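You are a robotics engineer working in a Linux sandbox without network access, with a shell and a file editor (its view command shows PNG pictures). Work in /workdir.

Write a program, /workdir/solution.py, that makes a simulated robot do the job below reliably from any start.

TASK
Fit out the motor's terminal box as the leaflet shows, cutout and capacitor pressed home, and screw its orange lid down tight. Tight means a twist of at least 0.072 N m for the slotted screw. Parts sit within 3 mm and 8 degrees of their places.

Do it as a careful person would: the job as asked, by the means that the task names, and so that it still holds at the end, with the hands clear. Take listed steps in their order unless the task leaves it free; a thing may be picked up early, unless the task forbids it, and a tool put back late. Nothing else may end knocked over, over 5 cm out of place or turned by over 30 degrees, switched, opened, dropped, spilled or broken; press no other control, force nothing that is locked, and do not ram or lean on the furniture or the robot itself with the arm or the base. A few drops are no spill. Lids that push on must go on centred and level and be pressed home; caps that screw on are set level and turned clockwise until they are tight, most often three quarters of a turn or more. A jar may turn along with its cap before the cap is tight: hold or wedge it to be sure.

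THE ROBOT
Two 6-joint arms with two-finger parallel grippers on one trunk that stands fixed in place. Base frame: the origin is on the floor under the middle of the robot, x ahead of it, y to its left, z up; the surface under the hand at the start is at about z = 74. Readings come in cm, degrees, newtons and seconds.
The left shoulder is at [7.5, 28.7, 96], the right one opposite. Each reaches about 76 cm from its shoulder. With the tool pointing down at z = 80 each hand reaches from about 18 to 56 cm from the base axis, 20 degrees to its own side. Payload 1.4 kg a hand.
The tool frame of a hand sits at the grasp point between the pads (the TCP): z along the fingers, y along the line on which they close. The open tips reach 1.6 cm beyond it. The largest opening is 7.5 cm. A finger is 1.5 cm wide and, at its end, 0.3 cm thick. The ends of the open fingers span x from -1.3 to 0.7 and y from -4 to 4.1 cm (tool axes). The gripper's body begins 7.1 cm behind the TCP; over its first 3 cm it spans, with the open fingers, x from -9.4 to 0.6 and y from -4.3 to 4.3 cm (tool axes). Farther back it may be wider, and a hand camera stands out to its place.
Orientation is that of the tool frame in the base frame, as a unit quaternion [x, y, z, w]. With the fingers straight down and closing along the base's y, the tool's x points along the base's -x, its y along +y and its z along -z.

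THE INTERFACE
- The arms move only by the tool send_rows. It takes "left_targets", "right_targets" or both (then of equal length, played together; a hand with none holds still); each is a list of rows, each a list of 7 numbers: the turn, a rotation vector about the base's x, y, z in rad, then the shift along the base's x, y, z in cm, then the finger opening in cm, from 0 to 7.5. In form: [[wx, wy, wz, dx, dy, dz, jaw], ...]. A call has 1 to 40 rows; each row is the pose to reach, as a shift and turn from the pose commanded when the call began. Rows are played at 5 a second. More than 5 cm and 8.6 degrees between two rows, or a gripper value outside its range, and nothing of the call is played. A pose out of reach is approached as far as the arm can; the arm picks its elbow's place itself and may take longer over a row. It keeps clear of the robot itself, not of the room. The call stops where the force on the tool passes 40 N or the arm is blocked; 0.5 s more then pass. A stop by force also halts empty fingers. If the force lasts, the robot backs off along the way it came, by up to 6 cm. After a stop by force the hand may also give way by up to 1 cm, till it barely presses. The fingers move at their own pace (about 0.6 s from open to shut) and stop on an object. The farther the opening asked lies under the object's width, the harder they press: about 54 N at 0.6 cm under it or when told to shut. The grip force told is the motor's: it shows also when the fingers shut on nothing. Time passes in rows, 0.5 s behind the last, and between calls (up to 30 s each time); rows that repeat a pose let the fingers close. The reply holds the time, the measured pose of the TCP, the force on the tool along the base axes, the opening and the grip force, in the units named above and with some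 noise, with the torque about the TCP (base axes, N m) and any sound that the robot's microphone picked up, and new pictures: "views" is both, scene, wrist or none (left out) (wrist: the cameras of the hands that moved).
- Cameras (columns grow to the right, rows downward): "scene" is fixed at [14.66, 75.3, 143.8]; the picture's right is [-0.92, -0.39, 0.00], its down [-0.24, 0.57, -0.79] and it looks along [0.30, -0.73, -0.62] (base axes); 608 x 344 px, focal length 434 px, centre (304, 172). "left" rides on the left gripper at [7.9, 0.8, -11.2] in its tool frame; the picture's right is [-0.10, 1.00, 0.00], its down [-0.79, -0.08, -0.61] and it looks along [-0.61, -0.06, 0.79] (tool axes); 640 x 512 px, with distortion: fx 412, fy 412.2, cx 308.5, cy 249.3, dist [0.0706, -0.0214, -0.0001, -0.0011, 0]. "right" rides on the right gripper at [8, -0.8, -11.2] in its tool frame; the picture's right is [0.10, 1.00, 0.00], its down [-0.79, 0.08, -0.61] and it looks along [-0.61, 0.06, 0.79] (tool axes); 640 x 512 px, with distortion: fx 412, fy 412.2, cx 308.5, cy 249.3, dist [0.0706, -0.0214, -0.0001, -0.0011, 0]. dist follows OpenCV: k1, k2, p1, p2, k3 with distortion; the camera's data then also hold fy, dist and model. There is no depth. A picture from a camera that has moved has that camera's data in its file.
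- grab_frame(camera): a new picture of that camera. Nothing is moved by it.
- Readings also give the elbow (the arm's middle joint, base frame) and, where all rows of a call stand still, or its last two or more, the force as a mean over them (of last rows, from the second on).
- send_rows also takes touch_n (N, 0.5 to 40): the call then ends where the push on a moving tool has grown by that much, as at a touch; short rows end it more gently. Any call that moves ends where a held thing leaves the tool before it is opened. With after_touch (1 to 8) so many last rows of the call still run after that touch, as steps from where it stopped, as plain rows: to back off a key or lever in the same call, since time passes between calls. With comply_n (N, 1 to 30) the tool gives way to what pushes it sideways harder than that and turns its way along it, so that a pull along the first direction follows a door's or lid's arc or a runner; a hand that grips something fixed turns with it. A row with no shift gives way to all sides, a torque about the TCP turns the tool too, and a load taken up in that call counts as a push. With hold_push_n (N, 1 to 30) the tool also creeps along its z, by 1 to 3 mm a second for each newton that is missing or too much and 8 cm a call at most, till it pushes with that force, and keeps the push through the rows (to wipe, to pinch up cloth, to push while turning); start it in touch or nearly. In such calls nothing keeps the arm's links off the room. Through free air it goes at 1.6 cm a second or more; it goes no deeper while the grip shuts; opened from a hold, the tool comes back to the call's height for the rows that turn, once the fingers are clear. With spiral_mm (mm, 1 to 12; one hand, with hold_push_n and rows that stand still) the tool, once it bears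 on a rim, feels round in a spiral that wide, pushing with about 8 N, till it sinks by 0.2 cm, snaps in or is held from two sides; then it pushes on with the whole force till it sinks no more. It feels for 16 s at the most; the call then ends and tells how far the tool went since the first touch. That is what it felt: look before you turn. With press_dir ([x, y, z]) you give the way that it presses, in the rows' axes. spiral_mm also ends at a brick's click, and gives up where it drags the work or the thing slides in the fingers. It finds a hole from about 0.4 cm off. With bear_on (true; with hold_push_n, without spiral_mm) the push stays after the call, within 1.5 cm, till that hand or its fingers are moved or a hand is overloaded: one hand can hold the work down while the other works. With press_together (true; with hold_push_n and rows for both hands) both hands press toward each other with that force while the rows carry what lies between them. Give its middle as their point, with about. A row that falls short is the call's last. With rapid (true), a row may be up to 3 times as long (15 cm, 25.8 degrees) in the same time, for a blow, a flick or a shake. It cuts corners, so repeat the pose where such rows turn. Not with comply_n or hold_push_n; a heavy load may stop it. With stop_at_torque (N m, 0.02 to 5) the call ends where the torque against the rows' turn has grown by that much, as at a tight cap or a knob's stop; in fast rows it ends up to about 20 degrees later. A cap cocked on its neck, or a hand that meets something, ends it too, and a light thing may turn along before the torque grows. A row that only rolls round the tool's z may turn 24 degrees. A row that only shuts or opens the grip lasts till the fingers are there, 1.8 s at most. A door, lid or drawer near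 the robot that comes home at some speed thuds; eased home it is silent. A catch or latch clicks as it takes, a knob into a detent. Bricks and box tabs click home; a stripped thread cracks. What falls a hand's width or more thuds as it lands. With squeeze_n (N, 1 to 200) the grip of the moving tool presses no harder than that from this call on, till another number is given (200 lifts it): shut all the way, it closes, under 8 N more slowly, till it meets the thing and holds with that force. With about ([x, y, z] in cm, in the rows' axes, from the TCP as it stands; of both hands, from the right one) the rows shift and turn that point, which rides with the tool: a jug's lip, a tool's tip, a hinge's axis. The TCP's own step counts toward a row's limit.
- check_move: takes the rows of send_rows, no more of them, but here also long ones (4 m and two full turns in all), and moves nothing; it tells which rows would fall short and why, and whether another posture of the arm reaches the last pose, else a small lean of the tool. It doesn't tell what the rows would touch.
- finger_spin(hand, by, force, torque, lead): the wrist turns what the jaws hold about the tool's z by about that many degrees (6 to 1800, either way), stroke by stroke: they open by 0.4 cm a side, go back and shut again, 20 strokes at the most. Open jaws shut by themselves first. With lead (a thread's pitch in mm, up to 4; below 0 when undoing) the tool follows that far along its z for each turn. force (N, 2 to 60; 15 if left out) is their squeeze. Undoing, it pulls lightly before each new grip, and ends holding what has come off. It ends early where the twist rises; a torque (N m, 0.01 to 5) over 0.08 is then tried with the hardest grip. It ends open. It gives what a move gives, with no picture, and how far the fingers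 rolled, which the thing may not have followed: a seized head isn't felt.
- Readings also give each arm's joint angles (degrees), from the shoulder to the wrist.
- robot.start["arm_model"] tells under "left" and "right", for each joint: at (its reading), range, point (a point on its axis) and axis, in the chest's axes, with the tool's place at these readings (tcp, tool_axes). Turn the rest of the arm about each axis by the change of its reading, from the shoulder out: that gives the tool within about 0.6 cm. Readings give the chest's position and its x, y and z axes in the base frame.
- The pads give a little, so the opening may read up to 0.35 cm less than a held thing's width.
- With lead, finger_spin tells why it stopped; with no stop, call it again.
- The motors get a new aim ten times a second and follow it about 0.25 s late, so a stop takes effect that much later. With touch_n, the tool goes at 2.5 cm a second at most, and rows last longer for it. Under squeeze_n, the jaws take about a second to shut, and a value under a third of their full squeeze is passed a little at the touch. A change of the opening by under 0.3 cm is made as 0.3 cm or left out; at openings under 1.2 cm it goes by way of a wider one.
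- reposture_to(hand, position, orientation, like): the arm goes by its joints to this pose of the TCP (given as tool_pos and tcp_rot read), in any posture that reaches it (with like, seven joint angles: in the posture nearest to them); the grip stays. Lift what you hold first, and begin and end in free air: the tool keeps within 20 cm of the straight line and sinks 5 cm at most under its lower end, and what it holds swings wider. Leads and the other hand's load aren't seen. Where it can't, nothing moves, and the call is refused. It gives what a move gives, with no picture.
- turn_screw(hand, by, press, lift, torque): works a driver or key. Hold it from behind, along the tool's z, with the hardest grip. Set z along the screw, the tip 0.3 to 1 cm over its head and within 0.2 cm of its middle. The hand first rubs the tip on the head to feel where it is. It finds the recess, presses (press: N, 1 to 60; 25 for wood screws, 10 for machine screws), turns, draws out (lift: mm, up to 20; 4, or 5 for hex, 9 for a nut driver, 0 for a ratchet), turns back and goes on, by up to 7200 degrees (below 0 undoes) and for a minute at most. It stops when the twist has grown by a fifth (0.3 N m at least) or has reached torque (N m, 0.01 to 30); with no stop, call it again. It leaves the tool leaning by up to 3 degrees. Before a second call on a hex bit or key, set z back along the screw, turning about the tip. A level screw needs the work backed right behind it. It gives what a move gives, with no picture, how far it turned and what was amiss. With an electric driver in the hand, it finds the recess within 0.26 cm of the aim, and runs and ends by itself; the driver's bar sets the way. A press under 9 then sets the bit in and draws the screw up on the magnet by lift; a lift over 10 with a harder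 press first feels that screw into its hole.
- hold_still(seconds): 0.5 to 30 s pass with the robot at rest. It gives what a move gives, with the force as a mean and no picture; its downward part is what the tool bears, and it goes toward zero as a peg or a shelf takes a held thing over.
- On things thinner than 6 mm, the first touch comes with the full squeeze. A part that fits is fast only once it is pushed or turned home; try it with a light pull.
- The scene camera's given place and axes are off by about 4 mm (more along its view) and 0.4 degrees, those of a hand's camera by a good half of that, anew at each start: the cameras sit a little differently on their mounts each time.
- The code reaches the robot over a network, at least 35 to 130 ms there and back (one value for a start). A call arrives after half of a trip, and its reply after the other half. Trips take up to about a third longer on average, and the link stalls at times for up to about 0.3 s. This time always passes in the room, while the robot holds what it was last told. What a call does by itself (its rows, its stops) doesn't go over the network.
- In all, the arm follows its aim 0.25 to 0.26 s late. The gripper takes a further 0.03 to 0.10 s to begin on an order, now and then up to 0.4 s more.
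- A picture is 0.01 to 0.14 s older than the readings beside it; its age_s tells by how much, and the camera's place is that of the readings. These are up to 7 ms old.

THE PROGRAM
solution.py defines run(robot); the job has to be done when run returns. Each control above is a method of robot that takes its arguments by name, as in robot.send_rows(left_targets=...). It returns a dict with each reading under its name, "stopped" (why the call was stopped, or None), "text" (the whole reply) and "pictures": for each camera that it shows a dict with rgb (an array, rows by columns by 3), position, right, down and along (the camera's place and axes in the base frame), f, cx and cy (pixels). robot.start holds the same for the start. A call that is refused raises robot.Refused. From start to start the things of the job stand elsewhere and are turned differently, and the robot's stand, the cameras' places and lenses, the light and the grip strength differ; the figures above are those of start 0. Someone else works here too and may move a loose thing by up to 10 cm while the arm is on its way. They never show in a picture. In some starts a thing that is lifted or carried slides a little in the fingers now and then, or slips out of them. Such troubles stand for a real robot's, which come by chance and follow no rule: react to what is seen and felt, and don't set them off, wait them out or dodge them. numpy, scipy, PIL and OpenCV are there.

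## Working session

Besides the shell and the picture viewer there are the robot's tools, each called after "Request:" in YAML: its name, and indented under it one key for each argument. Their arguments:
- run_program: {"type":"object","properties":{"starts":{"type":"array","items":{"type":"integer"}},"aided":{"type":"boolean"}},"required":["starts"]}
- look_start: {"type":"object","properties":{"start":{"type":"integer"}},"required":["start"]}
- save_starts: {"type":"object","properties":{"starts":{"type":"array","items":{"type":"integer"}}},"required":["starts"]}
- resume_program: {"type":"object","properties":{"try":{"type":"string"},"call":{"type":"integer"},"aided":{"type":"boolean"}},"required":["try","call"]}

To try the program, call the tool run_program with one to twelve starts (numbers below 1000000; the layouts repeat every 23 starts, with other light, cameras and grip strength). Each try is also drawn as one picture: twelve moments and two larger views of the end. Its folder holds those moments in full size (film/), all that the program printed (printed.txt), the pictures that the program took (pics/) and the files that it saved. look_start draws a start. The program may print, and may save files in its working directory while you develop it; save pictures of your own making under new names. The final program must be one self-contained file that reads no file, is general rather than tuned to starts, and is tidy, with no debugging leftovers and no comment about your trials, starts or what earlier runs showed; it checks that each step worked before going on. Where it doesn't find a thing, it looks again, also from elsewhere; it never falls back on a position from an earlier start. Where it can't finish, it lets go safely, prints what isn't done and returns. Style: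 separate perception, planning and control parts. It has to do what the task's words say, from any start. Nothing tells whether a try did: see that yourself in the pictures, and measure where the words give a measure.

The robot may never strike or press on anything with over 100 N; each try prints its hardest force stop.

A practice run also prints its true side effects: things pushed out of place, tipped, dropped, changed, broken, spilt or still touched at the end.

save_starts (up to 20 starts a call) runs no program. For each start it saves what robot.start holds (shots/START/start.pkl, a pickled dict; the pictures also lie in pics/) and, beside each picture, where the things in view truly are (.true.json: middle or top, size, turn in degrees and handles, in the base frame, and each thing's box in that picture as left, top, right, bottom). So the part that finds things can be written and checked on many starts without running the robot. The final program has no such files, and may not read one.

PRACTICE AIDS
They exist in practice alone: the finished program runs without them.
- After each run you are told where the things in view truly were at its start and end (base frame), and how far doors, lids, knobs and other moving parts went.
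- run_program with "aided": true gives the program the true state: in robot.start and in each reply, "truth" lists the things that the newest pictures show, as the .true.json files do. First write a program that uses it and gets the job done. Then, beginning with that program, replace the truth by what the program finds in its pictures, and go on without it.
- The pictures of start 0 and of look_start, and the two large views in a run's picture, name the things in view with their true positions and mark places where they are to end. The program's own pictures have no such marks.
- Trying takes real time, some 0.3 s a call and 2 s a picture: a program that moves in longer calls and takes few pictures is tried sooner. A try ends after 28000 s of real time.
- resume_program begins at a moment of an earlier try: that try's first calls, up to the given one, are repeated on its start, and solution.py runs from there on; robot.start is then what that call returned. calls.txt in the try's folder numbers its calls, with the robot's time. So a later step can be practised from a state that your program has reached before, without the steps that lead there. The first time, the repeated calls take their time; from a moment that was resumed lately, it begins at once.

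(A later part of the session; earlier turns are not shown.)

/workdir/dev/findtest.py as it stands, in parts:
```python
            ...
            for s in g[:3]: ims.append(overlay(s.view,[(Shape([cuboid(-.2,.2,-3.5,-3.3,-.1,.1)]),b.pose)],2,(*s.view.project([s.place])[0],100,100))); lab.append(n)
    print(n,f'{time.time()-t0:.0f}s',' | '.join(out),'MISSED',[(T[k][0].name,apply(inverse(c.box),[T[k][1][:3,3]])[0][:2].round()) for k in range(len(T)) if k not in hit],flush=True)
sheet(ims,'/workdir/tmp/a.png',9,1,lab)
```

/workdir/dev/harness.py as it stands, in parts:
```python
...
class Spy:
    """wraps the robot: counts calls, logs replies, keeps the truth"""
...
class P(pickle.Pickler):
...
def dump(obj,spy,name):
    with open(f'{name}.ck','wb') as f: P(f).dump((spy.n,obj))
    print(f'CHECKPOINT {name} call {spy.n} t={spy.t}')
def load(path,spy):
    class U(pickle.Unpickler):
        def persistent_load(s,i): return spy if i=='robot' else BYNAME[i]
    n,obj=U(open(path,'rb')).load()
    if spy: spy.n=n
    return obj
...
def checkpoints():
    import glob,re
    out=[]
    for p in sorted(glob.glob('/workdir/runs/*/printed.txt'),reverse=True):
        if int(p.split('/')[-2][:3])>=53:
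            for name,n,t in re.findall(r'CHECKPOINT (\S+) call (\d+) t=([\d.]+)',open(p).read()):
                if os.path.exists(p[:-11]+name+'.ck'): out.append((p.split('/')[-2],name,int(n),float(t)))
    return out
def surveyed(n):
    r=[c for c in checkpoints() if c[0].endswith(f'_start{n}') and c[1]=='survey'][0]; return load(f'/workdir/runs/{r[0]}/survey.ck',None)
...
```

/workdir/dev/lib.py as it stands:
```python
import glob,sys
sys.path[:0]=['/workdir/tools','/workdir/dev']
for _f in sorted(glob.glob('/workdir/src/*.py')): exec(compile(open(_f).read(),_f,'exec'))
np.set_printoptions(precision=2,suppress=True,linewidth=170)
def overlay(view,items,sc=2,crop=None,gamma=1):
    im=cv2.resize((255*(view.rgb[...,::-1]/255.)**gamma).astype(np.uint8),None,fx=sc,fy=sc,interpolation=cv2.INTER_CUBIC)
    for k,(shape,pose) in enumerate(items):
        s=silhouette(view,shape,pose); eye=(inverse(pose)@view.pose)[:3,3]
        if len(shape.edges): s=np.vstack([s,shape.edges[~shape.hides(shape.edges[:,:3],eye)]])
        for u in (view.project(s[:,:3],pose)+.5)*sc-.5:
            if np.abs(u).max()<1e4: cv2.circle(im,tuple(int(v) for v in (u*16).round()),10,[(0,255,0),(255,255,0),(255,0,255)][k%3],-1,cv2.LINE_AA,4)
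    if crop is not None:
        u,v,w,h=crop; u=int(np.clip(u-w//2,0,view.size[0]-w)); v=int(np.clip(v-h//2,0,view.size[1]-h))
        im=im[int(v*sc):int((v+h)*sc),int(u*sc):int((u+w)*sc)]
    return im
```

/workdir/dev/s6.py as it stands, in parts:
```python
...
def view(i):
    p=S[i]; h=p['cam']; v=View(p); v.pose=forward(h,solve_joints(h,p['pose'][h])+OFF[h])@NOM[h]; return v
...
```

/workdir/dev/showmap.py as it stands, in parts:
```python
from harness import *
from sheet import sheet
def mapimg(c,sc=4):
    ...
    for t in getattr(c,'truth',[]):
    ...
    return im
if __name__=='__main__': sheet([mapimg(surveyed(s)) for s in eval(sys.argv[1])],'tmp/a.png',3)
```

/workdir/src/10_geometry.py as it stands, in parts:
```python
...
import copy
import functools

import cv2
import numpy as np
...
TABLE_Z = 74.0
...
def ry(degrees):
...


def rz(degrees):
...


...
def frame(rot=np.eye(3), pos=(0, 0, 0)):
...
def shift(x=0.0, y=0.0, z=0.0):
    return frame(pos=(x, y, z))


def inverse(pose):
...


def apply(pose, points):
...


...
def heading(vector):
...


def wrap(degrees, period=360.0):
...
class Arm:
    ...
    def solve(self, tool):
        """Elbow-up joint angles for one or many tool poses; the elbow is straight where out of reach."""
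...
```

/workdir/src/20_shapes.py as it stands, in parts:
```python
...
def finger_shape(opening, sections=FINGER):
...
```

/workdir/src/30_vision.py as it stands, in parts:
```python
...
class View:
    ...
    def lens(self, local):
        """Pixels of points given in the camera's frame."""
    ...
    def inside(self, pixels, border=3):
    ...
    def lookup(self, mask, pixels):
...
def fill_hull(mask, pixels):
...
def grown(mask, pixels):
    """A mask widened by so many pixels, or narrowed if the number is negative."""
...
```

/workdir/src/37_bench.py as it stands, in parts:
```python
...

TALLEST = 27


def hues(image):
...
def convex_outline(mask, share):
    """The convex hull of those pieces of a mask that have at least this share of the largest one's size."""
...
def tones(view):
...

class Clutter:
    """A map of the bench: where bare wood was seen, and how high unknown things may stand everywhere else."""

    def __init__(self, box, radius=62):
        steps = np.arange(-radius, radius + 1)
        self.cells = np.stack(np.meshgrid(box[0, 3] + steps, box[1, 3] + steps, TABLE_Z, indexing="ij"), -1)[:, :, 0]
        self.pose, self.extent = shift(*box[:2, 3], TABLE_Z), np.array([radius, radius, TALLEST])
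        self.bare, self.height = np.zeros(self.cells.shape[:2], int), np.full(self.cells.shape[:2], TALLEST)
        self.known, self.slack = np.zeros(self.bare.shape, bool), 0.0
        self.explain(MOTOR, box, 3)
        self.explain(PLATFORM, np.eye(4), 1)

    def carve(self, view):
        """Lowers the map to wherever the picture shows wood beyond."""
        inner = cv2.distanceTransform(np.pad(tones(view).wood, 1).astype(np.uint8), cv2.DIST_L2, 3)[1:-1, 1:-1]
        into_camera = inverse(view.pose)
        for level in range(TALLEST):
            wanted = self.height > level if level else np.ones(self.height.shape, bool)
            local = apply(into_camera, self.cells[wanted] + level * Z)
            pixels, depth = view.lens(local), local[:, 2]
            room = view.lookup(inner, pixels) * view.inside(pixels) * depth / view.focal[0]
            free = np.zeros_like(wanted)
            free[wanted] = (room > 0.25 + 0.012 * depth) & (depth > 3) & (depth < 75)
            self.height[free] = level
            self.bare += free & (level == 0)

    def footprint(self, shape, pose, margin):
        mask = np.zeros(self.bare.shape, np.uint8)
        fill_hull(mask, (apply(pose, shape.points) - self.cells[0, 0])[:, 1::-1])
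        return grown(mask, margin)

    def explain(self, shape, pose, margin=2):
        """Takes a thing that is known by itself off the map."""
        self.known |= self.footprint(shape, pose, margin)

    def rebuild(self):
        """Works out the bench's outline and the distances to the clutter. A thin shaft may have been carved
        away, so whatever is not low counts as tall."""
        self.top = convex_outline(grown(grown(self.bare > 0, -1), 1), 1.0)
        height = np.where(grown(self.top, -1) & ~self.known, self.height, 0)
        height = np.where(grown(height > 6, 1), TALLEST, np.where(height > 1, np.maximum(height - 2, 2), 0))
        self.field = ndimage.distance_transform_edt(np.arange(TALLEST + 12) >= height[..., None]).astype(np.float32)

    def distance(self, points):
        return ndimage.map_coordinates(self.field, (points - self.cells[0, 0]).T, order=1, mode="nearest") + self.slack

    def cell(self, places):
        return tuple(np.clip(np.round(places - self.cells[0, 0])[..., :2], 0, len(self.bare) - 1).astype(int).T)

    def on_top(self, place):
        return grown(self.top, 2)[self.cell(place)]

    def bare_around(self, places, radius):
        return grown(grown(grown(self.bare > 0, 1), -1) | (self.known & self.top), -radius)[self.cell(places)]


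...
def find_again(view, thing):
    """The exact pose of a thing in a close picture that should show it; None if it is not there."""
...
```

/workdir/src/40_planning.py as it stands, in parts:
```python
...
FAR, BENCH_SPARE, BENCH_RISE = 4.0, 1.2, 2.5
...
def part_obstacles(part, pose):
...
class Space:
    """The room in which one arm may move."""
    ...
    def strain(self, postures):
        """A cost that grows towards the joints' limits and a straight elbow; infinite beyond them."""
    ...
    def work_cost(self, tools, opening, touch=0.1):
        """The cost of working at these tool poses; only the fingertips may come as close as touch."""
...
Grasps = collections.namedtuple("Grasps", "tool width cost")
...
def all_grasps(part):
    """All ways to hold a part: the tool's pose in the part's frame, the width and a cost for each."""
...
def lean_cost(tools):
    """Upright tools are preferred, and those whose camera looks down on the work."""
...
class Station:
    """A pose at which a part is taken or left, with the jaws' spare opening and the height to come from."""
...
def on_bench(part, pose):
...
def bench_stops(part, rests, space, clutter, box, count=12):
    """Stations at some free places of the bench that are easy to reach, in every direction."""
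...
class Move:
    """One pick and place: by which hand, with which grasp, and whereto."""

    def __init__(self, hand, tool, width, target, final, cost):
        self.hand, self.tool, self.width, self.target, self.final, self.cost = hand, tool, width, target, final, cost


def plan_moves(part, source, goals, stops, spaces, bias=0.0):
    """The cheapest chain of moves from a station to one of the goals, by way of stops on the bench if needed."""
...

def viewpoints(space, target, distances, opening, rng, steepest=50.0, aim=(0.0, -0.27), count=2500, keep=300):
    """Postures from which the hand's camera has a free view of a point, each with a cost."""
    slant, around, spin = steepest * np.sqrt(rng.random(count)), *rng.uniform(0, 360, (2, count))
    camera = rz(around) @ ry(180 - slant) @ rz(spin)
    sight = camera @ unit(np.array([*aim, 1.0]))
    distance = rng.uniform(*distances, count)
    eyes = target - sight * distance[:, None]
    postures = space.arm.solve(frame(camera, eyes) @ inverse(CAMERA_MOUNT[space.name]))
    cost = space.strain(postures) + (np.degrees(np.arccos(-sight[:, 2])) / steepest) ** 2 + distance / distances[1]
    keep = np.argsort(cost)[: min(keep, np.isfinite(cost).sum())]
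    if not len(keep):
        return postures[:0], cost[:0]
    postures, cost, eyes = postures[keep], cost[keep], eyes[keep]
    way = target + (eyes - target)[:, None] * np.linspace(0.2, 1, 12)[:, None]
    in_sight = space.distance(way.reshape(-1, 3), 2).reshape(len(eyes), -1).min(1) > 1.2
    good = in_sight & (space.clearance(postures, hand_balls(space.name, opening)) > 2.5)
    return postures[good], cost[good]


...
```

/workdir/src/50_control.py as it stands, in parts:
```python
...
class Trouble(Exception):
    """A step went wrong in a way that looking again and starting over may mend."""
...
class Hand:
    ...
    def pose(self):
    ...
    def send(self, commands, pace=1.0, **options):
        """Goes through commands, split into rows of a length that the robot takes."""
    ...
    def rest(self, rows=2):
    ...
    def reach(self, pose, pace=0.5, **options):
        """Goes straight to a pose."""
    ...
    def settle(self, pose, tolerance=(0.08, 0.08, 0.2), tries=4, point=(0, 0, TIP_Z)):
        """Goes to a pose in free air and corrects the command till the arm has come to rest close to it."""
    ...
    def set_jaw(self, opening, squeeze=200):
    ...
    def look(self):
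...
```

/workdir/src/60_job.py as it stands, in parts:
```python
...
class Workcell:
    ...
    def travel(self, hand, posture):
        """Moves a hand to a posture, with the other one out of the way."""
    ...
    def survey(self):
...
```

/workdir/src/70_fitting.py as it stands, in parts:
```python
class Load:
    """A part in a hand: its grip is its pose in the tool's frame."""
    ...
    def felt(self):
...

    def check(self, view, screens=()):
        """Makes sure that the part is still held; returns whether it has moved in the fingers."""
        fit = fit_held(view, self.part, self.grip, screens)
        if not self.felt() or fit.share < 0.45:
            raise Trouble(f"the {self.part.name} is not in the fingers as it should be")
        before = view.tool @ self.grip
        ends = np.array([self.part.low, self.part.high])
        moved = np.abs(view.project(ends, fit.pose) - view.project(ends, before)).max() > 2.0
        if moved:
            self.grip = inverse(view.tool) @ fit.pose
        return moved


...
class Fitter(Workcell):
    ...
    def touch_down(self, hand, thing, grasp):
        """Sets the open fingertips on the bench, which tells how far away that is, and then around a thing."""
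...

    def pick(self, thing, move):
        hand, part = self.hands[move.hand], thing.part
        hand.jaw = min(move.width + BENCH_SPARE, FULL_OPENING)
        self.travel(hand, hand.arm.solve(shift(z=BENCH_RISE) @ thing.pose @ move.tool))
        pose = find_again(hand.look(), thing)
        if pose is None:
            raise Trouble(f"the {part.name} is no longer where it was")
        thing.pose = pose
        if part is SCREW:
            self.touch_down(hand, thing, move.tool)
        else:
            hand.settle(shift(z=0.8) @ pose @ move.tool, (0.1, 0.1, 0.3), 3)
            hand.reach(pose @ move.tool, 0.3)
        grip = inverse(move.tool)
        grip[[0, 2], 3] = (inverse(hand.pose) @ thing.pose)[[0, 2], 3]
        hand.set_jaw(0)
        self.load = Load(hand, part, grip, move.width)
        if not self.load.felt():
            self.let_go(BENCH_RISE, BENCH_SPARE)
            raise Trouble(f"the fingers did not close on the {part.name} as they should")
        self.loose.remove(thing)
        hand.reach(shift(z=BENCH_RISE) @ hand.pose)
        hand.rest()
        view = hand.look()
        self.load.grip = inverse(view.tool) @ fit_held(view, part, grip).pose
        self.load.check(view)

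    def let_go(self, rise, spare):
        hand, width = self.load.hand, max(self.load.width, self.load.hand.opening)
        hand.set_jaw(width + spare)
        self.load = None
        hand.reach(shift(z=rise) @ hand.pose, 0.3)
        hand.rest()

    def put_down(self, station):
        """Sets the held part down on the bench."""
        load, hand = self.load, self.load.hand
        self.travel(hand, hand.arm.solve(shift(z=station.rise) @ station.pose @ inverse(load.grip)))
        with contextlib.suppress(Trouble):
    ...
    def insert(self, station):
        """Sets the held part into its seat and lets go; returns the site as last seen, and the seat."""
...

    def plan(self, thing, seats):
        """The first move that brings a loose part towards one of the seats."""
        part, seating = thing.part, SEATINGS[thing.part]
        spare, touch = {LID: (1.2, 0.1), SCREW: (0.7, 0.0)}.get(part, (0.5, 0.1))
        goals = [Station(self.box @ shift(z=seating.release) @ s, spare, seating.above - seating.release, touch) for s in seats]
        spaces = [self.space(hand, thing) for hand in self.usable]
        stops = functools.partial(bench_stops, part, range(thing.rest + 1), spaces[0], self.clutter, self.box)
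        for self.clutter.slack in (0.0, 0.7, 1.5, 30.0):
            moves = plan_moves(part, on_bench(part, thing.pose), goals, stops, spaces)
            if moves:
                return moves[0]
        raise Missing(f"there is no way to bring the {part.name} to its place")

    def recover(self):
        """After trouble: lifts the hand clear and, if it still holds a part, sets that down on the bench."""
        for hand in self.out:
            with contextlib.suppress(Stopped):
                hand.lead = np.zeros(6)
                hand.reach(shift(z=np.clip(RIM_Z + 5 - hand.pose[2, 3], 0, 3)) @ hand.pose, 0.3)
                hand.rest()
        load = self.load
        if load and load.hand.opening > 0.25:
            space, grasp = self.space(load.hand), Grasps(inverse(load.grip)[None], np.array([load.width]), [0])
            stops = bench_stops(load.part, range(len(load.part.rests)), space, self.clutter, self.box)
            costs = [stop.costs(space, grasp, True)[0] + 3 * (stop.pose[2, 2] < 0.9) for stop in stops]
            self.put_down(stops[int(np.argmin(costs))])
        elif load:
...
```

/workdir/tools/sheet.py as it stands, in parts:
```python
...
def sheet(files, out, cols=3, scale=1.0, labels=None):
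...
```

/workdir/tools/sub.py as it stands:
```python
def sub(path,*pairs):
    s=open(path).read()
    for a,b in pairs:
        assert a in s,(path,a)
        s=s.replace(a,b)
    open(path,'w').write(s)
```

View /workdir/tmp/a.png

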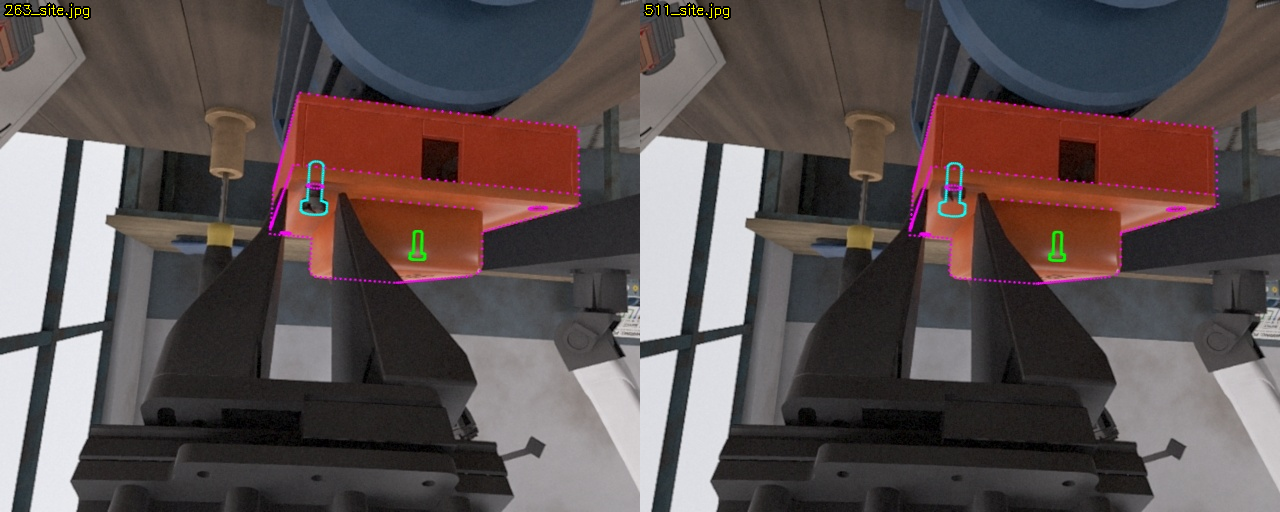

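```bash
cd /workdir; python - <<'E'
import sys; sys.path.insert(0,'tools')
from sub import sub
sub('src/37_bench.py',
('''TALLEST = 27
''','''TALLEST = 27
LEAFLET_WIDTH, LEAFLET_SLOPE = 42, 1.9
'''),
('''    def rebuild(self):''','''    def under_leaflet(self):
        """The greatest height of things in each cell that the leaflet allows. It leans away from the robot,
        from a straight foot that has bare wood before it and none behind."""
        size, best = len(self.bare), (0.5, None)
        kernel = np.repeat(np.r_[[0.5] * 2, [-1.0] * 6][:, None], LEAFLET_WIDTH - 3, 1) / (LEAFLET_WIDTH - 3)
        bare = (grown(grown(self.bare > 0, 1), -1) | self.known).astype(np.float32)
        away = heading(self.pose[:2, 3])
        for yaw in np.arange(away - 60, away + 60, 1.5):
            steps = np.arange(size) - size // 2
            local = apply(self.pose @ frame(rz(yaw)), np.stack(np.meshgrid(steps, steps, 0, indexing="ij"), -1)[:, :, 0])
            cells = np.moveaxis(local - self.cells[0, 0], -1, 0)[:2]
            seen = np.maximum(*(ndimage.map_coordinates(m, cells, order=1, cval=1) for m in (bare, 1.0 - self.top)))
            score = cv2.filter2D(seen, -1, kernel, anchor=(kernel.shape[1] // 2, 2))
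            _, merit, _, (column, row) = cv2.minMaxLoc(score[size // 2 + 8 : size // 2 + 40, size // 2 - 30 : size // 2 + 30])
            best = max(best, (merit, self.pose @ frame(rz(yaw)) @ shift(row + 8, column - 30)), key=first)
        self.leaflet = best
        if best[1] is None:
            return TALLEST
        back, aside, _ = np.moveaxis(apply(inverse(best[1]), self.cells), -1, 0)
        behind = (back > -2) & (np.abs(aside) < LEAFLET_WIDTH / 2 + 3)
        return np.where(behind, np.maximum(LEAFLET_SLOPE * (back + 1.5), 2), TALLEST)

    def rebuild(self):'''),
('''        self.field = ndimage''','''        height = np.minimum(height, self.under_leaflet())
        self.field = ndimage'''))
E
cat > dev/leaf2.py <<'E'
from showmap import *
ims=[]
for s in range(23):
    c=surveyed(s); t0=time.time(); c.clutter.rebuild(); m,P=c.clutter.leaflet
    L=[t for t in getattr(c,'truth',[]) if 'leaflet' in t['name']]
    if L and P is not None:
        L=L[0]; T=frame(rz(L['yaw']+90),[*L['centre'][:2],74]); print(s,f'{m:.2f} {time.time()-t0:.2f}s',(inverse(T)@P)[:2,3],round(heading((inverse(T)@P)[:3,0]),1))
    else: print(s,m,P is None)
    ims.append(mapimg(c,2))
sheet(ims,'tmp/a.png',6)
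E
python dev/leaf2.py
```

```text
0 0.77 0.39s [-9.42 -2.54] 2.3
1 0.79 0.36s [-9.56  0.46] -1.7
2 0.82 0.34s [-8.89 -1.06] -0.0
3 0.89 0.33s [-10.16   1.9 ] 0.6
4 0.7868797364764093 False
5 0.80 0.33s [-9.75  0.25] -1.1
6 0.7808051058552514 False
7 0.72 0.32s [-9.62 -2.78] 1.0
8 0.7108875916739423 False
9 0.8289809809543941 False
10 0.80 0.33s [-9.97 -1.35] 1.6
11 0.69 0.22s [-9.24 -0.36] -1.2
12 0.83 0.21s [-9.66 -0.96] 0.4
13 0.77 0.21s [-9.27  2.49] -0.1
14 0.77 0.21s [-9.3  -2.09] -1.0
15 0.80 0.22s [-9.48 -1.21] -0.5
16 0.71 0.21s [-9.    1.24] 2.4
17 0.76 0.21s [-9.63 -3.26] -0.0
18 0.76 0.22s [-9.2  -1.09] -0.1
19 0.76 0.21s [-9.45 -0.51] -0.4
20 0.81 0.21s [-9.75  1.01] 0.1
21 0.74 0.22s [-9.06  1.05] 0.5
22 0.72 0.21s [-9.71 -2.77] 1.3
```

View /workdir/tmp/a.png

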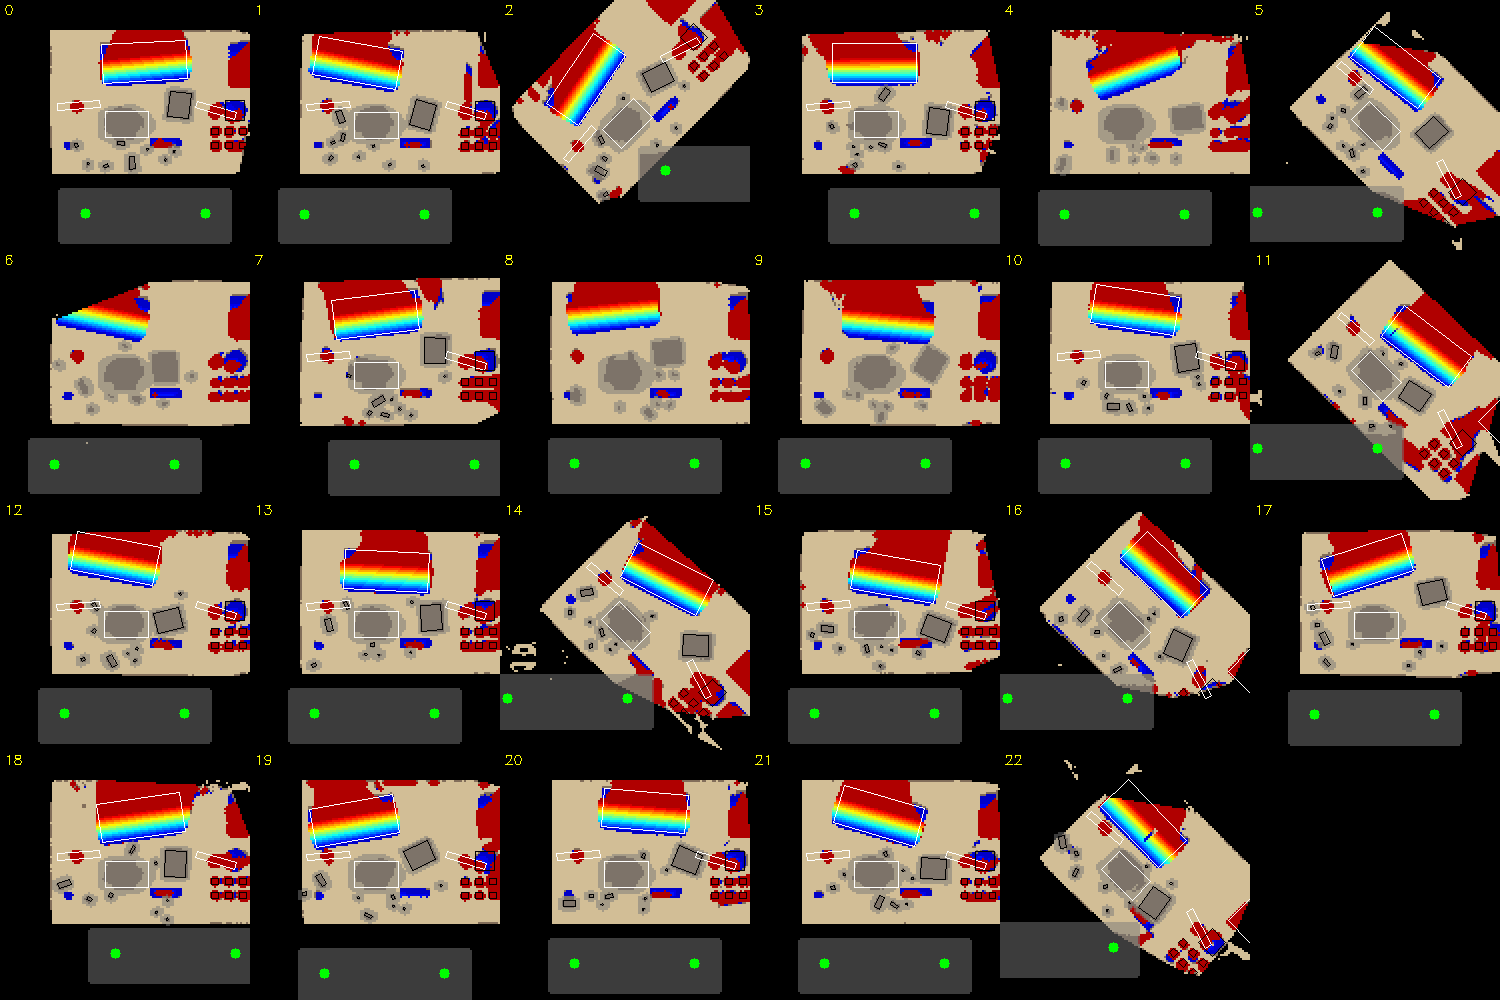

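```bash
cd /workdir; python - <<'E'
import sys; sys.path.insert(0,'tools')
from sub import sub
s=open('src/37_bench.py').read()
a=s.index('class Clutter'); b=s.index('    def distance(self, points):')
s=s[:a]+'''class Clutter:
    """A map of the bench: where bare wood was seen, and how high unknown things may stand everywhere else."""

    def __init__(self, box, radius=62):
        self.steps = np.stack(np.meshgrid(*[np.arange(-radius, radius + 1)] * 2, 0, indexing="ij"), -1)[:, :, 0]
        self.pose, self.extent = shift(*box[:2, 3], TABLE_Z), np.array([radius, radius, TALLEST])
        self.cells = apply(self.pose, self.steps)
        self.free = np.zeros((TALLEST, *self.cells.shape[:2]), bool)
        self.bare, self.known = self.free[0].copy(), self.free[0].copy()
        self.leaflet, self.slack = None, 0.0
        self.explain(MOTOR, box, 3)
        self.explain(PLATFORM, np.eye(4), 1)

    def carve(self, view):
        """Marks the places as free beyond which the picture shows wood."""
        inner = cv2.distanceTransform(np.pad(tones(view).wood, 1).astype(np.uint8), cv2.DIST_L2, 3)[1:-1, 1:-1]
        for level, free in enumerate(self.free):
            wanted = ~free & ~self.bare
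            local = apply(inverse(view.pose), self.cells[wanted] + level * Z)
            pixels, depth = view.lens(local), local[:, 2]
            room = view.lookup(inner, pixels) * view.inside(pixels) * depth / view.focal[0]
            free[wanted] = (room > 0.25 + 0.012 * depth) & (depth > 3) & (depth < 75)
            self.bare = self.free[0].copy()

    def explain(self, shape, pose, margin=2):
        """Takes a thing that is known by itself off the map."""
        mask = np.zeros(self.bare.shape, np.uint8)
        fill_hull(mask, (apply(pose, shape.points) - self.cells[0, 0])[:, 1::-1])
        self.known |= grown(mask, margin)

    def find_leaflet(self):
        """The pose of the leaflet's straight foot, which has bare wood before it and none behind; or None."""
        empty = (grown(grown(self.bare, 1), -1) | self.known | ~self.top).astype(np.float32)
        kernel = np.repeat(np.r_[[0.5] * 2, [-1.0] * 6][:, None], LEAFLET_WIDTH - 3, 1) / (LEAFLET_WIDTH - 3)
        middle, options = len(empty) // 2, [(0.5, None)]
        for turn in rz(heading(self.pose[:2, 3]) + np.arange(-60, 60, 1.5)):
            turned = ndimage.map_coordinates(empty, np.moveaxis(self.steps @ turn.T + middle, -1, 0)[:2], order=1, cval=1)
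            score = cv2.filter2D(turned, -1, kernel, anchor=(kernel.shape[1] // 2, 2))
            _, merit, _, (aside, back) = cv2.minMaxLoc(score[middle + 8 : middle + 40, middle - 30 : middle + 30])
            options.append((merit, self.pose @ frame(turn) @ shift(back + 8, aside - 30)))
        return max(options, key=first)[1]

    def rebuild(self):
        """Works out the bench's outline and the distances to the clutter. A thin shaft may have been carved
        away, so whatever is not low counts up to the highest place that was not seen to be free."""
        self.top = convex_outline(grown(grown(self.bare, -1), 1), 1.0)
        low = np.where(self.free.any(0), self.free.argmax(0), TALLEST)
        high = TALLEST - self.free[::-1].argmin(0)
        height = np.where(grown(self.top, -1) & ~self.known, np.where(low > 5, high, low), 0)
        height = np.where(grown(height > 11, 1), TALLEST, np.where(height > 1, np.maximum(height - 2, 2), 0))
        self.leaflet = self.find_leaflet() if self.leaflet is None else self.leaflet
        if self.leaflet is not None:
            back, aside, _ = np.moveaxis(apply(inverse(self.leaflet), self.cells), -1, 0)
            card, beside = np.clip(LEAFLET_SLOPE * (back + 1.5), 2, TALLEST), np.abs(aside) - LEAFLET_WIDTH / 2
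            height = np.where((back > -2) & (beside < 3), np.minimum(height, card), height)
            height = np.where((back > 0) & (back < 20) & (beside < 0), card, height)
        self.field = ndimage.distance_transform_edt(np.arange(TALLEST + 12) >= height[..., None]).astype(np.float32)

'''+s[b:]
s=s.replace("grown(grown(grown(self.bare > 0, 1), -1) | (self.known","grown(grown(grown(self.bare, 1), -1) | (self.known")
open('src/37_bench.py','w').write(s)
E
cat > dev/refresh.py <<'E'
from harness import *
for s in eval(sys.argv[1]):
    r=[c for c in checkpoints() if c[0].endswith(f'_start{s}') and c[1]=='survey'][0]; p=f'/workdir/runs/{r[0]}/survey.ck'
    spy=Spy(type('R',(),dict(start={},Refused=Exception))); c=load(p,spy); c.clutter=Clutter(c.box)
    for v in c.views: c.clutter.carve(v)
    for t in c.loose: c.clutter.explain(t.part.shape,t.pose)
    c.clutter.rebuild()
    with open(p,'wb') as f: P(f).dump((spy.n,c))
E
(python dev/refresh.py 'range(0,23,2)' & python dev/refresh.py 'range(1,23,2)'; wait); python - <<'E'
import sys; sys.path.insert(0,'dev')
from showmap import *
sheet([mapimg(surveyed(s),2) for s in range(23)],'tmp/a.png',6)
E
```

```text
(no output)
```

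View /workdir/tmp/a.png

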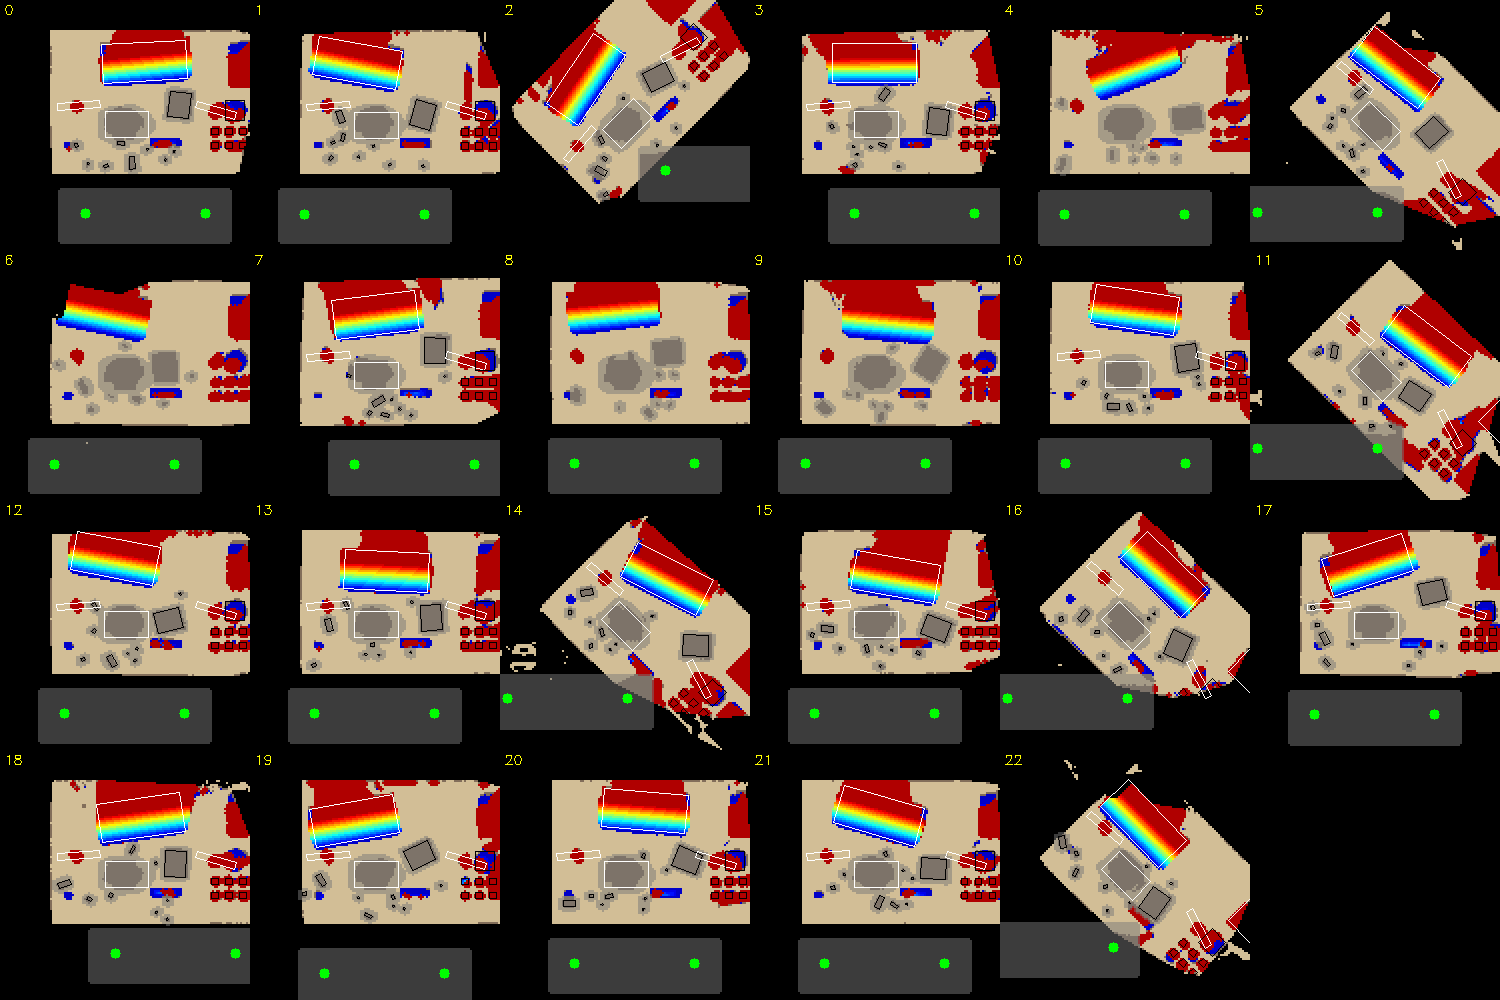

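```bash
cd /workdir; python - <<'E'
import sys; sys.path.insert(0,'tools')
from sub import sub
sub('src/37_bench.py',
('''so whatever is not low counts up to the highest place that was not seen to be free."""''','''so whatever is not low counts up to where a long stretch was seen to be free."""'''),
('''        low = np.where(self.free.any(0), self.free.argmax(0), TALLEST)
        high = TALLEST - self.free[::-1].argmin(0)
''','''        stretches = np.array([self.free[level : level + 8].all(0) for level in range(TALLEST - 8)])
        low, high = (np.where(free.any(0), free.argmax(0), TALLEST) for free in (self.free, stretches))
'''),("grown(height > 11, 1)","grown(height > 13, 1)"))
E
python - <<'E'
import sys; sys.path.insert(0,'dev')
from showmap import *
ims=[]
for s in (0,3,5,8,11,14,19,22):
    c=surveyed(s); c.clutter.rebuild(); ims.append(mapimg(c,2))
sheet(ims,'tmp/a.png',4)
E
```

```text
(no output)
```

View /workdir/tmp/a.png

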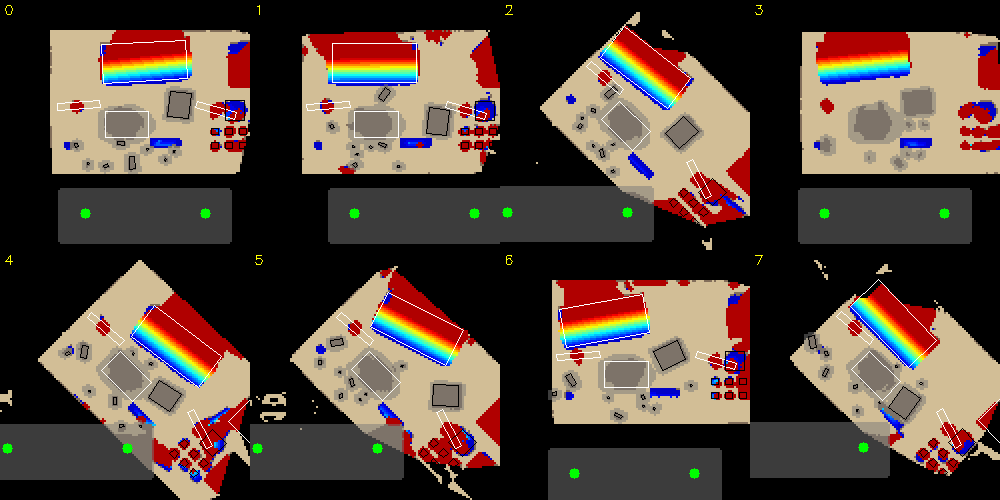

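```bash
cd /workdir; python - <<'E'
import sys; sys.path.insert(0,'tools')
from sub import sub
sub('src/40_planning.py',
('''    """One pick and place: by which hand, with which grasp, and whereto."""

    def __init__(self, hand, tool, width, target, final, cost):
        self.hand, self.tool, self.width, self.target, self.final, self.cost = hand, tool, width, target, final, cost
''','''    """One pick and place: by which hand, with which grasp, and whereto. The jaws come with the tool at a pose in
    the part's frame; if that is askew, they turn the part as they shut and it ends with another grip."""

    def __init__(self, hand, tool, width, target, final, cost):
        self.hand, self.tool, self.width, self.target, self.final, self.cost = hand, tool, width, target, final, cost
        self.grip, self.opening, self.askew, self.sink = inverse(tool), min(width + BENCH_SPARE, FULL_OPENING), False, 0.0
'''),
('''def viewpoints(''','''def skewed_pinches(thing, space, width, rng, count=25000):
    """Random ways to pinch a lying part askew with the fingertips clear of the bench: the tool's poses, the
    grips that the part ends with, and their costs."""
    part, grasps = thing.part, all_grasps(thing.part)
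    level = np.flatnonzero((grasps.width == width) & (np.abs((thing.pose @ grasps.tool)[:, 2, 1]) < 0.3))
    if not len(level):
        return (np.zeros((0, 4, 4)),) * 2 + (np.zeros(0),)
    chosen = rng.choice(level, count)
    square, (tilt, yaw) = thing.pose @ grasps.tool[chosen], rng.uniform(-1, 1, (2, count))
    facing, pivot = rz(heading(square[:, :3, 1].T)), apply(square, [Z])[:, 0]
    most = (18, 28) if part is LID else (58, 50)
    turn = rz(most[1] * yaw) @ facing @ ry(most[0] * tilt) @ np.swapaxes(facing, 1, 2)
    tools = frame(turn, pivot) @ frame(pos=-pivot) @ square
    lowest = apply(tools, finger_shape(width).points)[..., 2].min(1)
    back = frame(pos=np.outer(np.maximum(TABLE_Z - lowest, 0) / np.minimum(tools[:, 2, 2], -0.1), Z))
    tools, grips = tools @ back, inverse(grasps.tool[chosen] @ back)
    depth = apply(grips, part.holds[0][2][:1])[:, 0, 2] * (part is not LID)
    cost = grasps.cost[chosen] + 5 * tilt**2 + 5 * yaw**2 + 8 * np.maximum(depth - 1.2, 0) + lean_cost(tools) / 2
    keep = np.flatnonzero((depth < TIP_Z + 0.1) & np.isfinite(cost))
    cost = cost[keep] + space.strain(space.arm.solve(tools[keep]))
    keep, cost = keep[np.argsort(cost)], np.sort(cost)
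    return tools[keep][np.isfinite(cost)], grips[keep][np.isfinite(cost)], cost[np.isfinite(cost)]


def plan_fetch(thing, stops, spaces, rng):
    """A move that brings a part which cannot be gripped squarely to a better place on the bench; or None."""
    options = []
    for space, width in itertools.product(spaces, np.unique(all_grasps(thing.part).width)):
        tools, grips, cost = (column[:2500] for column in skewed_pinches(thing, space, width, rng))
        cost = cost + space.work_cost(tools, width, -0.05)
        crowded = Space(space.arm, space.obstacles + part_obstacles(thing.part, thing.pose))
        for opening in np.unique(np.minimum(width + np.array([1.2, 1.8, 2.6]), FULL_OPENING)):
            sink = (opening - width) / 2 * np.abs(tools[:, 2, 1])
            total = cost + opening - width
            for height in (0.3, BENCH_RISE):
                open_ = np.isfinite(total)
                total[open_] += crowded.work_cost(frame(pos=np.outer(sink[open_] + height, Z)) @ tools[open_], opening, 0.25) / 2
            options += [(total[k], space, tools[k], grips[k], width, opening, sink[k]) for k in np.argsort(total)[:8]]
    for cost, space, tool, grip, width, opening, sink in sorted(options, key=first):
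        stop = easiest_stop(stops, space, grip, width) if np.isfinite(cost) else None
        if stop:
            move = Move(space.name, inverse(thing.pose) @ shift(z=sink) @ tool, width, stop, False, cost)
            move.grip, move.opening, move.askew, move.sink = grip, opening, True, sink
            return move
    return None


def easiest_stop(stops, space, grip, width):
    """The station at which a part that is held like this is best set down, upright if possible; or None."""
    grasp = Grasps(inverse(grip)[None], np.array([width]), [0])
    costs = [stop.costs(space, grasp, True)[0] + 3 * (stop.pose[2, 2] < 0.9) for stop in stops]
    return stops[int(np.argmin(costs))] if np.isfinite(costs).any() else None


def viewpoints('''))
sub('src/10_geometry.py',("import functools\n","import functools\nimport itertools\n"))
s=open('src/70_fitting.py').read()
a=s.index('    def pick(self'); b=s.index('    def let_go')
s=s[:a]+'''    def pick(self, thing, move):
        hand, part = self.hands[move.hand], thing.part
        hand.jaw = move.opening
        self.travel(hand, hand.arm.solve(shift(z=BENCH_RISE) @ thing.pose @ move.tool))
        pose = find_again(hand.look(), thing)
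        if pose is None:
            raise Trouble(f"the {part.name} is no longer where it was")
        thing.pose = pose
        if part is SCREW:
            self.touch_down(hand, thing, move.tool)
        else:
            hand.settle(shift(z=0.8) @ pose @ move.tool, (0.1, 0.1, 0.3), 3)
            hand.reach(pose @ move.tool, 0.3)
        self.load = self.pinch_askew(hand, thing, move) if move.askew else self.grip_squarely(hand, thing, move)
        if not self.load.felt():
            self.let_go(BENCH_RISE, BENCH_SPARE)
            raise Trouble(f"the fingers did not close on the {part.name} as they should")
        self.loose.remove(thing)
        hand.reach(shift(z=BENCH_RISE) @ hand.pose)
        hand.rest()
        if not move.askew:
            self.load.check(hand.look(), least=0.0)

    def grip_squarely(self, hand, thing, move):
        grip = move.grip.copy()
        grip[[0, 2], 3] = (inverse(hand.pose) @ thing.pose)[[0, 2], 3]
        hand.set_jaw(0)
        return Load(hand, thing.part, grip, move.width)

    def pinch_askew(self, hand, thing, move):
        """Shuts the jaws while the tool sinks, so that the lower finger stays down."""
        posture = hand.arm.solve(shift(z=-move.sink - 0.3 * (thing.part is not LID)) @ hand.pose)
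        hand.jaw = (move.opening + move.width) / 2
        hand.send([hand.command + posture - hand.posture], 0.2)
        hand.set_jaw(0)
        return Load(hand, thing.part, move.grip, max(hand.opening, 0.7))

'''+s[b:]
a=s.index('    def plan(self')
s=s[:a]+'''    def plan(self, thing, seats):
        """The first move that brings a loose part towards one of the seats, or None."""
        part, seating = thing.part, SEATINGS[thing.part]
        spare, touch = {LID: (1.2, 0.1), SCREW: (0.7, 0.0)}.get(part, (0.5, 0.1))
        goals = [Station(self.box @ shift(z=seating.release) @ s, spare, seating.above - seating.release, touch) for s in seats]
        spaces = [self.space(hand, thing) for hand in self.usable]
        stops = functools.partial(bench_stops, part, range(thing.rest + 1), spaces[0], self.clutter, self.box)
        moves = plan_moves(part, on_bench(part, thing.pose), goals, stops, spaces)
        return moves[0] if moves else plan_fetch(thing, stops(), spaces, self.rng)

    def recover(self):
        """After trouble: lifts the hand clear and, if it still holds a part, sets that down on the bench."""
        for hand in self.out:
            with contextlib.suppress(Stopped):
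                hand.lead = np.zeros(6)
                hand.reach(shift(z=np.clip(RIM_Z + 5 - hand.pose[2, 3], 0, 3)) @ hand.pose, 0.3)
                hand.rest()
        load = self.load
        if load and load.hand.opening > 0.25:
            space = self.space(load.hand)
            stops = bench_stops(load.part, range(len(load.part.rests)), space, self.clutter, self.box)
            self.put_down(easiest_stop(stops, space, load.grip, load.width) or stops[0])
        elif load:
            self.lost.append(load.hand.pose[:3, 3])
            self.load = None
'''
s=s.replace("def check(self, view, screens=()):","def check(self, view, screens=(), least=2.0):").replace(
'''returns whether it has moved in the fingers."""''','''returns whether it has moved by more than least pixels."""''').replace(".max() > 2.0",".max() > least")
open('src/70_fitting.py','w').write(s)
E
cat > dev/plantest.py <<'E'
from harness import *
lean=lambda P:int(np.degrees(np.arccos(-P[2,2]))*(1 if P[2,0]>0 else -1))
def describe(th,mv):
    T=th.pose@mv.tool; s=f"{mv.hand[0]}{'' if mv.final else '*'}{lean(T)} c{mv.cost:.0f}"
    if mv.askew:
        y0=(th.pose@inverse(mv.grip))[:3,1]; s+=f' ASKEW tilt{np.degrees(np.arcsin(T[2,1])):.0f} yaw{wrap(heading(T[:3,1])-heading(y0)):.0f} o{mv.opening:.1f} z{apply(mv.grip,th.part.holds[0][2][:1])[0,2]:.2f}'
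    return s
if __name__=='__main__':
  for s in eval(sys.argv[1]):
    c=surveyed(s); c.clutter.rebuild(); out=[]; t0=time.time(); holes=list(Job.__dict__.get('H',[frame(pos=h+LID_PLATE*Z) for h in HOLES]))
    for th in sorted(c.loose,key=lambda t:PARTS.index(t.part)):
        part=th.part; seats=[h@t for h in holes for t in SCREW.seats] if part is SCREW else part.seats; tag=part.name.split()[-1][:3]
        mv=c.plan(th,seats)
        if mv is None: out.append(tag+f':NONE{th.pose[:2,3].round()}')
        elif mv.askew or mv.cost>19: out.append(f"{tag}:"+describe(th,mv))
        c.loose.remove(th)
        if part is SCREW: holes.pop(0)
        else: c.placed.append((part,part.seats[0]))
    print(s,f'{time.time()-t0:.0f}s',' | '.join(out),flush=True)
E
(python dev/plantest.py 'range(0,23,2)' > tmp/p0.txt 2>&1 & python dev/plantest.py 'range(1,23,2)' > tmp/p1.txt 2>&1; wait); sort -n tmp/p0.txt tmp/p1.txt | cut -c1-250
```

```text
0 32s cut:l*5 c21 | cap:r*5 c25
1 17s 
2 25s blo:l*16 c3 ASKEW tilt-13 yaw-1 o2.8 z1.03 | scr:l*33 c8 ASKEW tilt-13 yaw-43 o2.1 z1.35
3 21s cut:l*21 c2 ASKEW tilt9 yaw0 o2.8 z0.75 | cap:l*-36 c8 ASKEW tilt12 yaw-30 o5.5 z1.05 | lid:r*-25 c20
4 19s cut:l-50 c19
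5 20s cap:r*-45 c21
6 18s lid:r*-15 c3 ASKEW tilt-5 yaw-9 o6.9 z0.50 | scr:r*30 c15 ASKEW tilt19 yaw31 o3.5 z1.37
7 20s 
8 20s gro:NONE[60.  2.] | lid:r*27 c5 ASKEW tilt11 yaw-9 o7.5 z1.00
9 15s scr:NONE[ 64. -14.]
10 17s scr:l*18 c3 ASKEW tilt18 yaw-5 o2.1 z1.25
11 26s gro:r*38 c6 ASKEW tilt16 yaw18 o3.9 z1.05 | scr:NONE[ 54. -32.] | scr:NONE[ 18. -36.]
12 19s blo:l*-20 c7 ASKEW tilt1 yaw-31 o4.2 z1.05 | scr:r*-23 c4 ASKEW tilt-23 yaw6 o2.1 z1.32
13 16s blo:l*-20 c7 ASKEW tilt-0 yaw-30 o3.4 z1.30 | cap:l*-25 c20 | scr:r*-13 c3 ASKEW tilt-13 yaw-1 o2.1 z1.25
14 28s scr:r*4 c3 ASKEW tilt4 yaw-14 o2.1 z1.25
15 17s lid:NONE[ 49. -31.]
16 23s 
17 16s lid:r*20 c6 ASKEW tilt-14 yaw11 o7.5 z1.00
18 21s blo:l*-3 c4 ASKEW tilt3 yaw30 o5.0 z1.05
19 12s cap:l*-10 c1 ASKEW tilt-3 yaw-1 o4.1 z0.85 | lid:r*27 c7 ASKEW tilt-12 yaw8 o7.5 z0.37 | scr:l*-34 c21
20 24s gro:r*30 c4 ASKEW tilt5 yaw16 o3.3 z1.05 | lid:NONE[ 58. -27.]
21 18s gro:r*-51 c8 ASKEW tilt36 yaw6 o3.2 z1.42 | scr:r*-15 c3 ASKEW tilt10 yaw-5 o2.1 z1.25
22 21s scr:r*-20 c6 ASKEW tilt7 yaw33 o2.1 z1.25
```

```bash
cd /workdir; cat > dev/why.py <<'E'
from plantest import *
def why(s,name,near=None):
    c=surveyed(s); c.clutter.rebuild(); part=BYNAME[[n for n in BYNAME if name in n][0]]
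    th=min((t for t in c.loose if t.part is part),key=lambda t:0 if near is None else np.linalg.norm(t.pose[:2,3]-near))
    c.loose=[t for t in c.loose if PARTS.index(t.part)>=PARTS.index(part)]; c.placed=[(p,p.seats[0]) for p in PARTS[:PARTS.index(part)]]
    return c,th
if __name__=='__main__':
  for s,name,near in [(15,'lid',None),(20,'lid',None),(19,'cap',None),(2,'block',None),(3,'cutout',None),(12,'block',None),(18,'block',None),(9,'screw',(64,-14)),(11,'screw',(54,-32)),(11,'screw',(18,-36)),(8,'grom',None)]:
    c,th=why(s,name,near); part=th.part; sg=SEATINGS[part]; g=all_grasps(part); out=[]
    spare, touch = {LID: (1.2, 0.1), SCREW: (0.7, 0.0)}.get(part, (0.5, 0.1))
    seats=[frame(pos=h+LID_PLATE*Z)@t for h in HOLES for t in SCREW.seats[::3]] if part is SCREW else part.seats
    for slack in (0,1,30):
        c.clutter.slack=slack; sp=[c.space(h,th) for h in c.usable]
        take=[np.isfinite(on_bench(part,th.pose).costs(x,g,True)).sum() for x in sp]
        leave=[sum(np.isfinite(Station(c.box@shift(z=sg.release)@s_,spare,sg.above-sg.release,touch).costs(x,g,True)).sum() for s_ in seats) for x in sp]
        out.append(f'{list(map(int,take))}>{list(map(int,leave))}')
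    c.clutter.slack=0
    print(s,name,th.pose[:2,3],th.rest,round(heading(th.pose[:3,0])),out,len(bench_stops(part,[0],sp[0],c.clutter,c.box))//12,[(t.part.name[-4:],round(np.linalg.norm((t.pose-th.pose)[:2,3]),1)) for t in c.loose if t is not th and np.linalg.norm((t.pose-th.pose)[:2,3])<t.part.radius+6])
E
python dev/why.py
```

```text
15 lid [ 48.75 -30.88] 0 160 ['[0, 26]>[132, 130]', '[0, 53]>[132, 130]', '[0, 185]>[132, 130]'] 1 []
20 lid [ 57.75 -26.63] 0 158 ['[0, 7]>[186, 72]', '[0, 16]>[186, 72]', '[0, 130]>[186, 72]'] 0 []
19 cap [52.49 31.55] 0 121 ['[41, 0]>[0, 0]', '[46, 0]>[0, 0]', '[52, 0]>[0, 0]'] 10 []
2 block [21.13 63.12] 0 115 ['[0, 0]>[86, 0]', '[0, 0]>[86, 0]', '[6, 0]>[86, 0]'] 11 []
3 cutout [30.55 29.66] 0 134 ['[0, 0]>[164, 4]', '[11, 0]>[164, 4]', '[104, 8]>[164, 4]'] 12 [('crew', np.float64(5.4))]
12 block [59.51 14.74] 0 127 ['[0, 0]>[20, 6]', '[2, 0]>[20, 6]', '[7, 0]>[20, 6]'] 12 []
18 block [57.78 21.48] 0 59 ['[0, 0]>[82, 0]', '[1, 0]>[82, 0]', '[9, 0]>[82, 0]'] 12 []
9 screw [ 63.96 -14.07] 0 -35 ['[0, 0]>[384, 700]', '[0, 0]>[392, 718]', '[0, 0]>[420, 834]'] 12 []
11 screw [ 54.   -32.46] 0 -7 ['[0]>[1444]', '[0]>[1480]', '[0]>[1554]'] 12 []
11 screw [ 17.55 -36.43] 0 38 ['[0]>[1444]', '[0]>[1480]', '[0]>[1554]'] 12 []
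8 grom [60.03  2.05] 0 88 ['[0, 0]>[48, 48]', '[0, 0]>[48, 48]', '[0, 0]>[48, 48]'] 12 []
```

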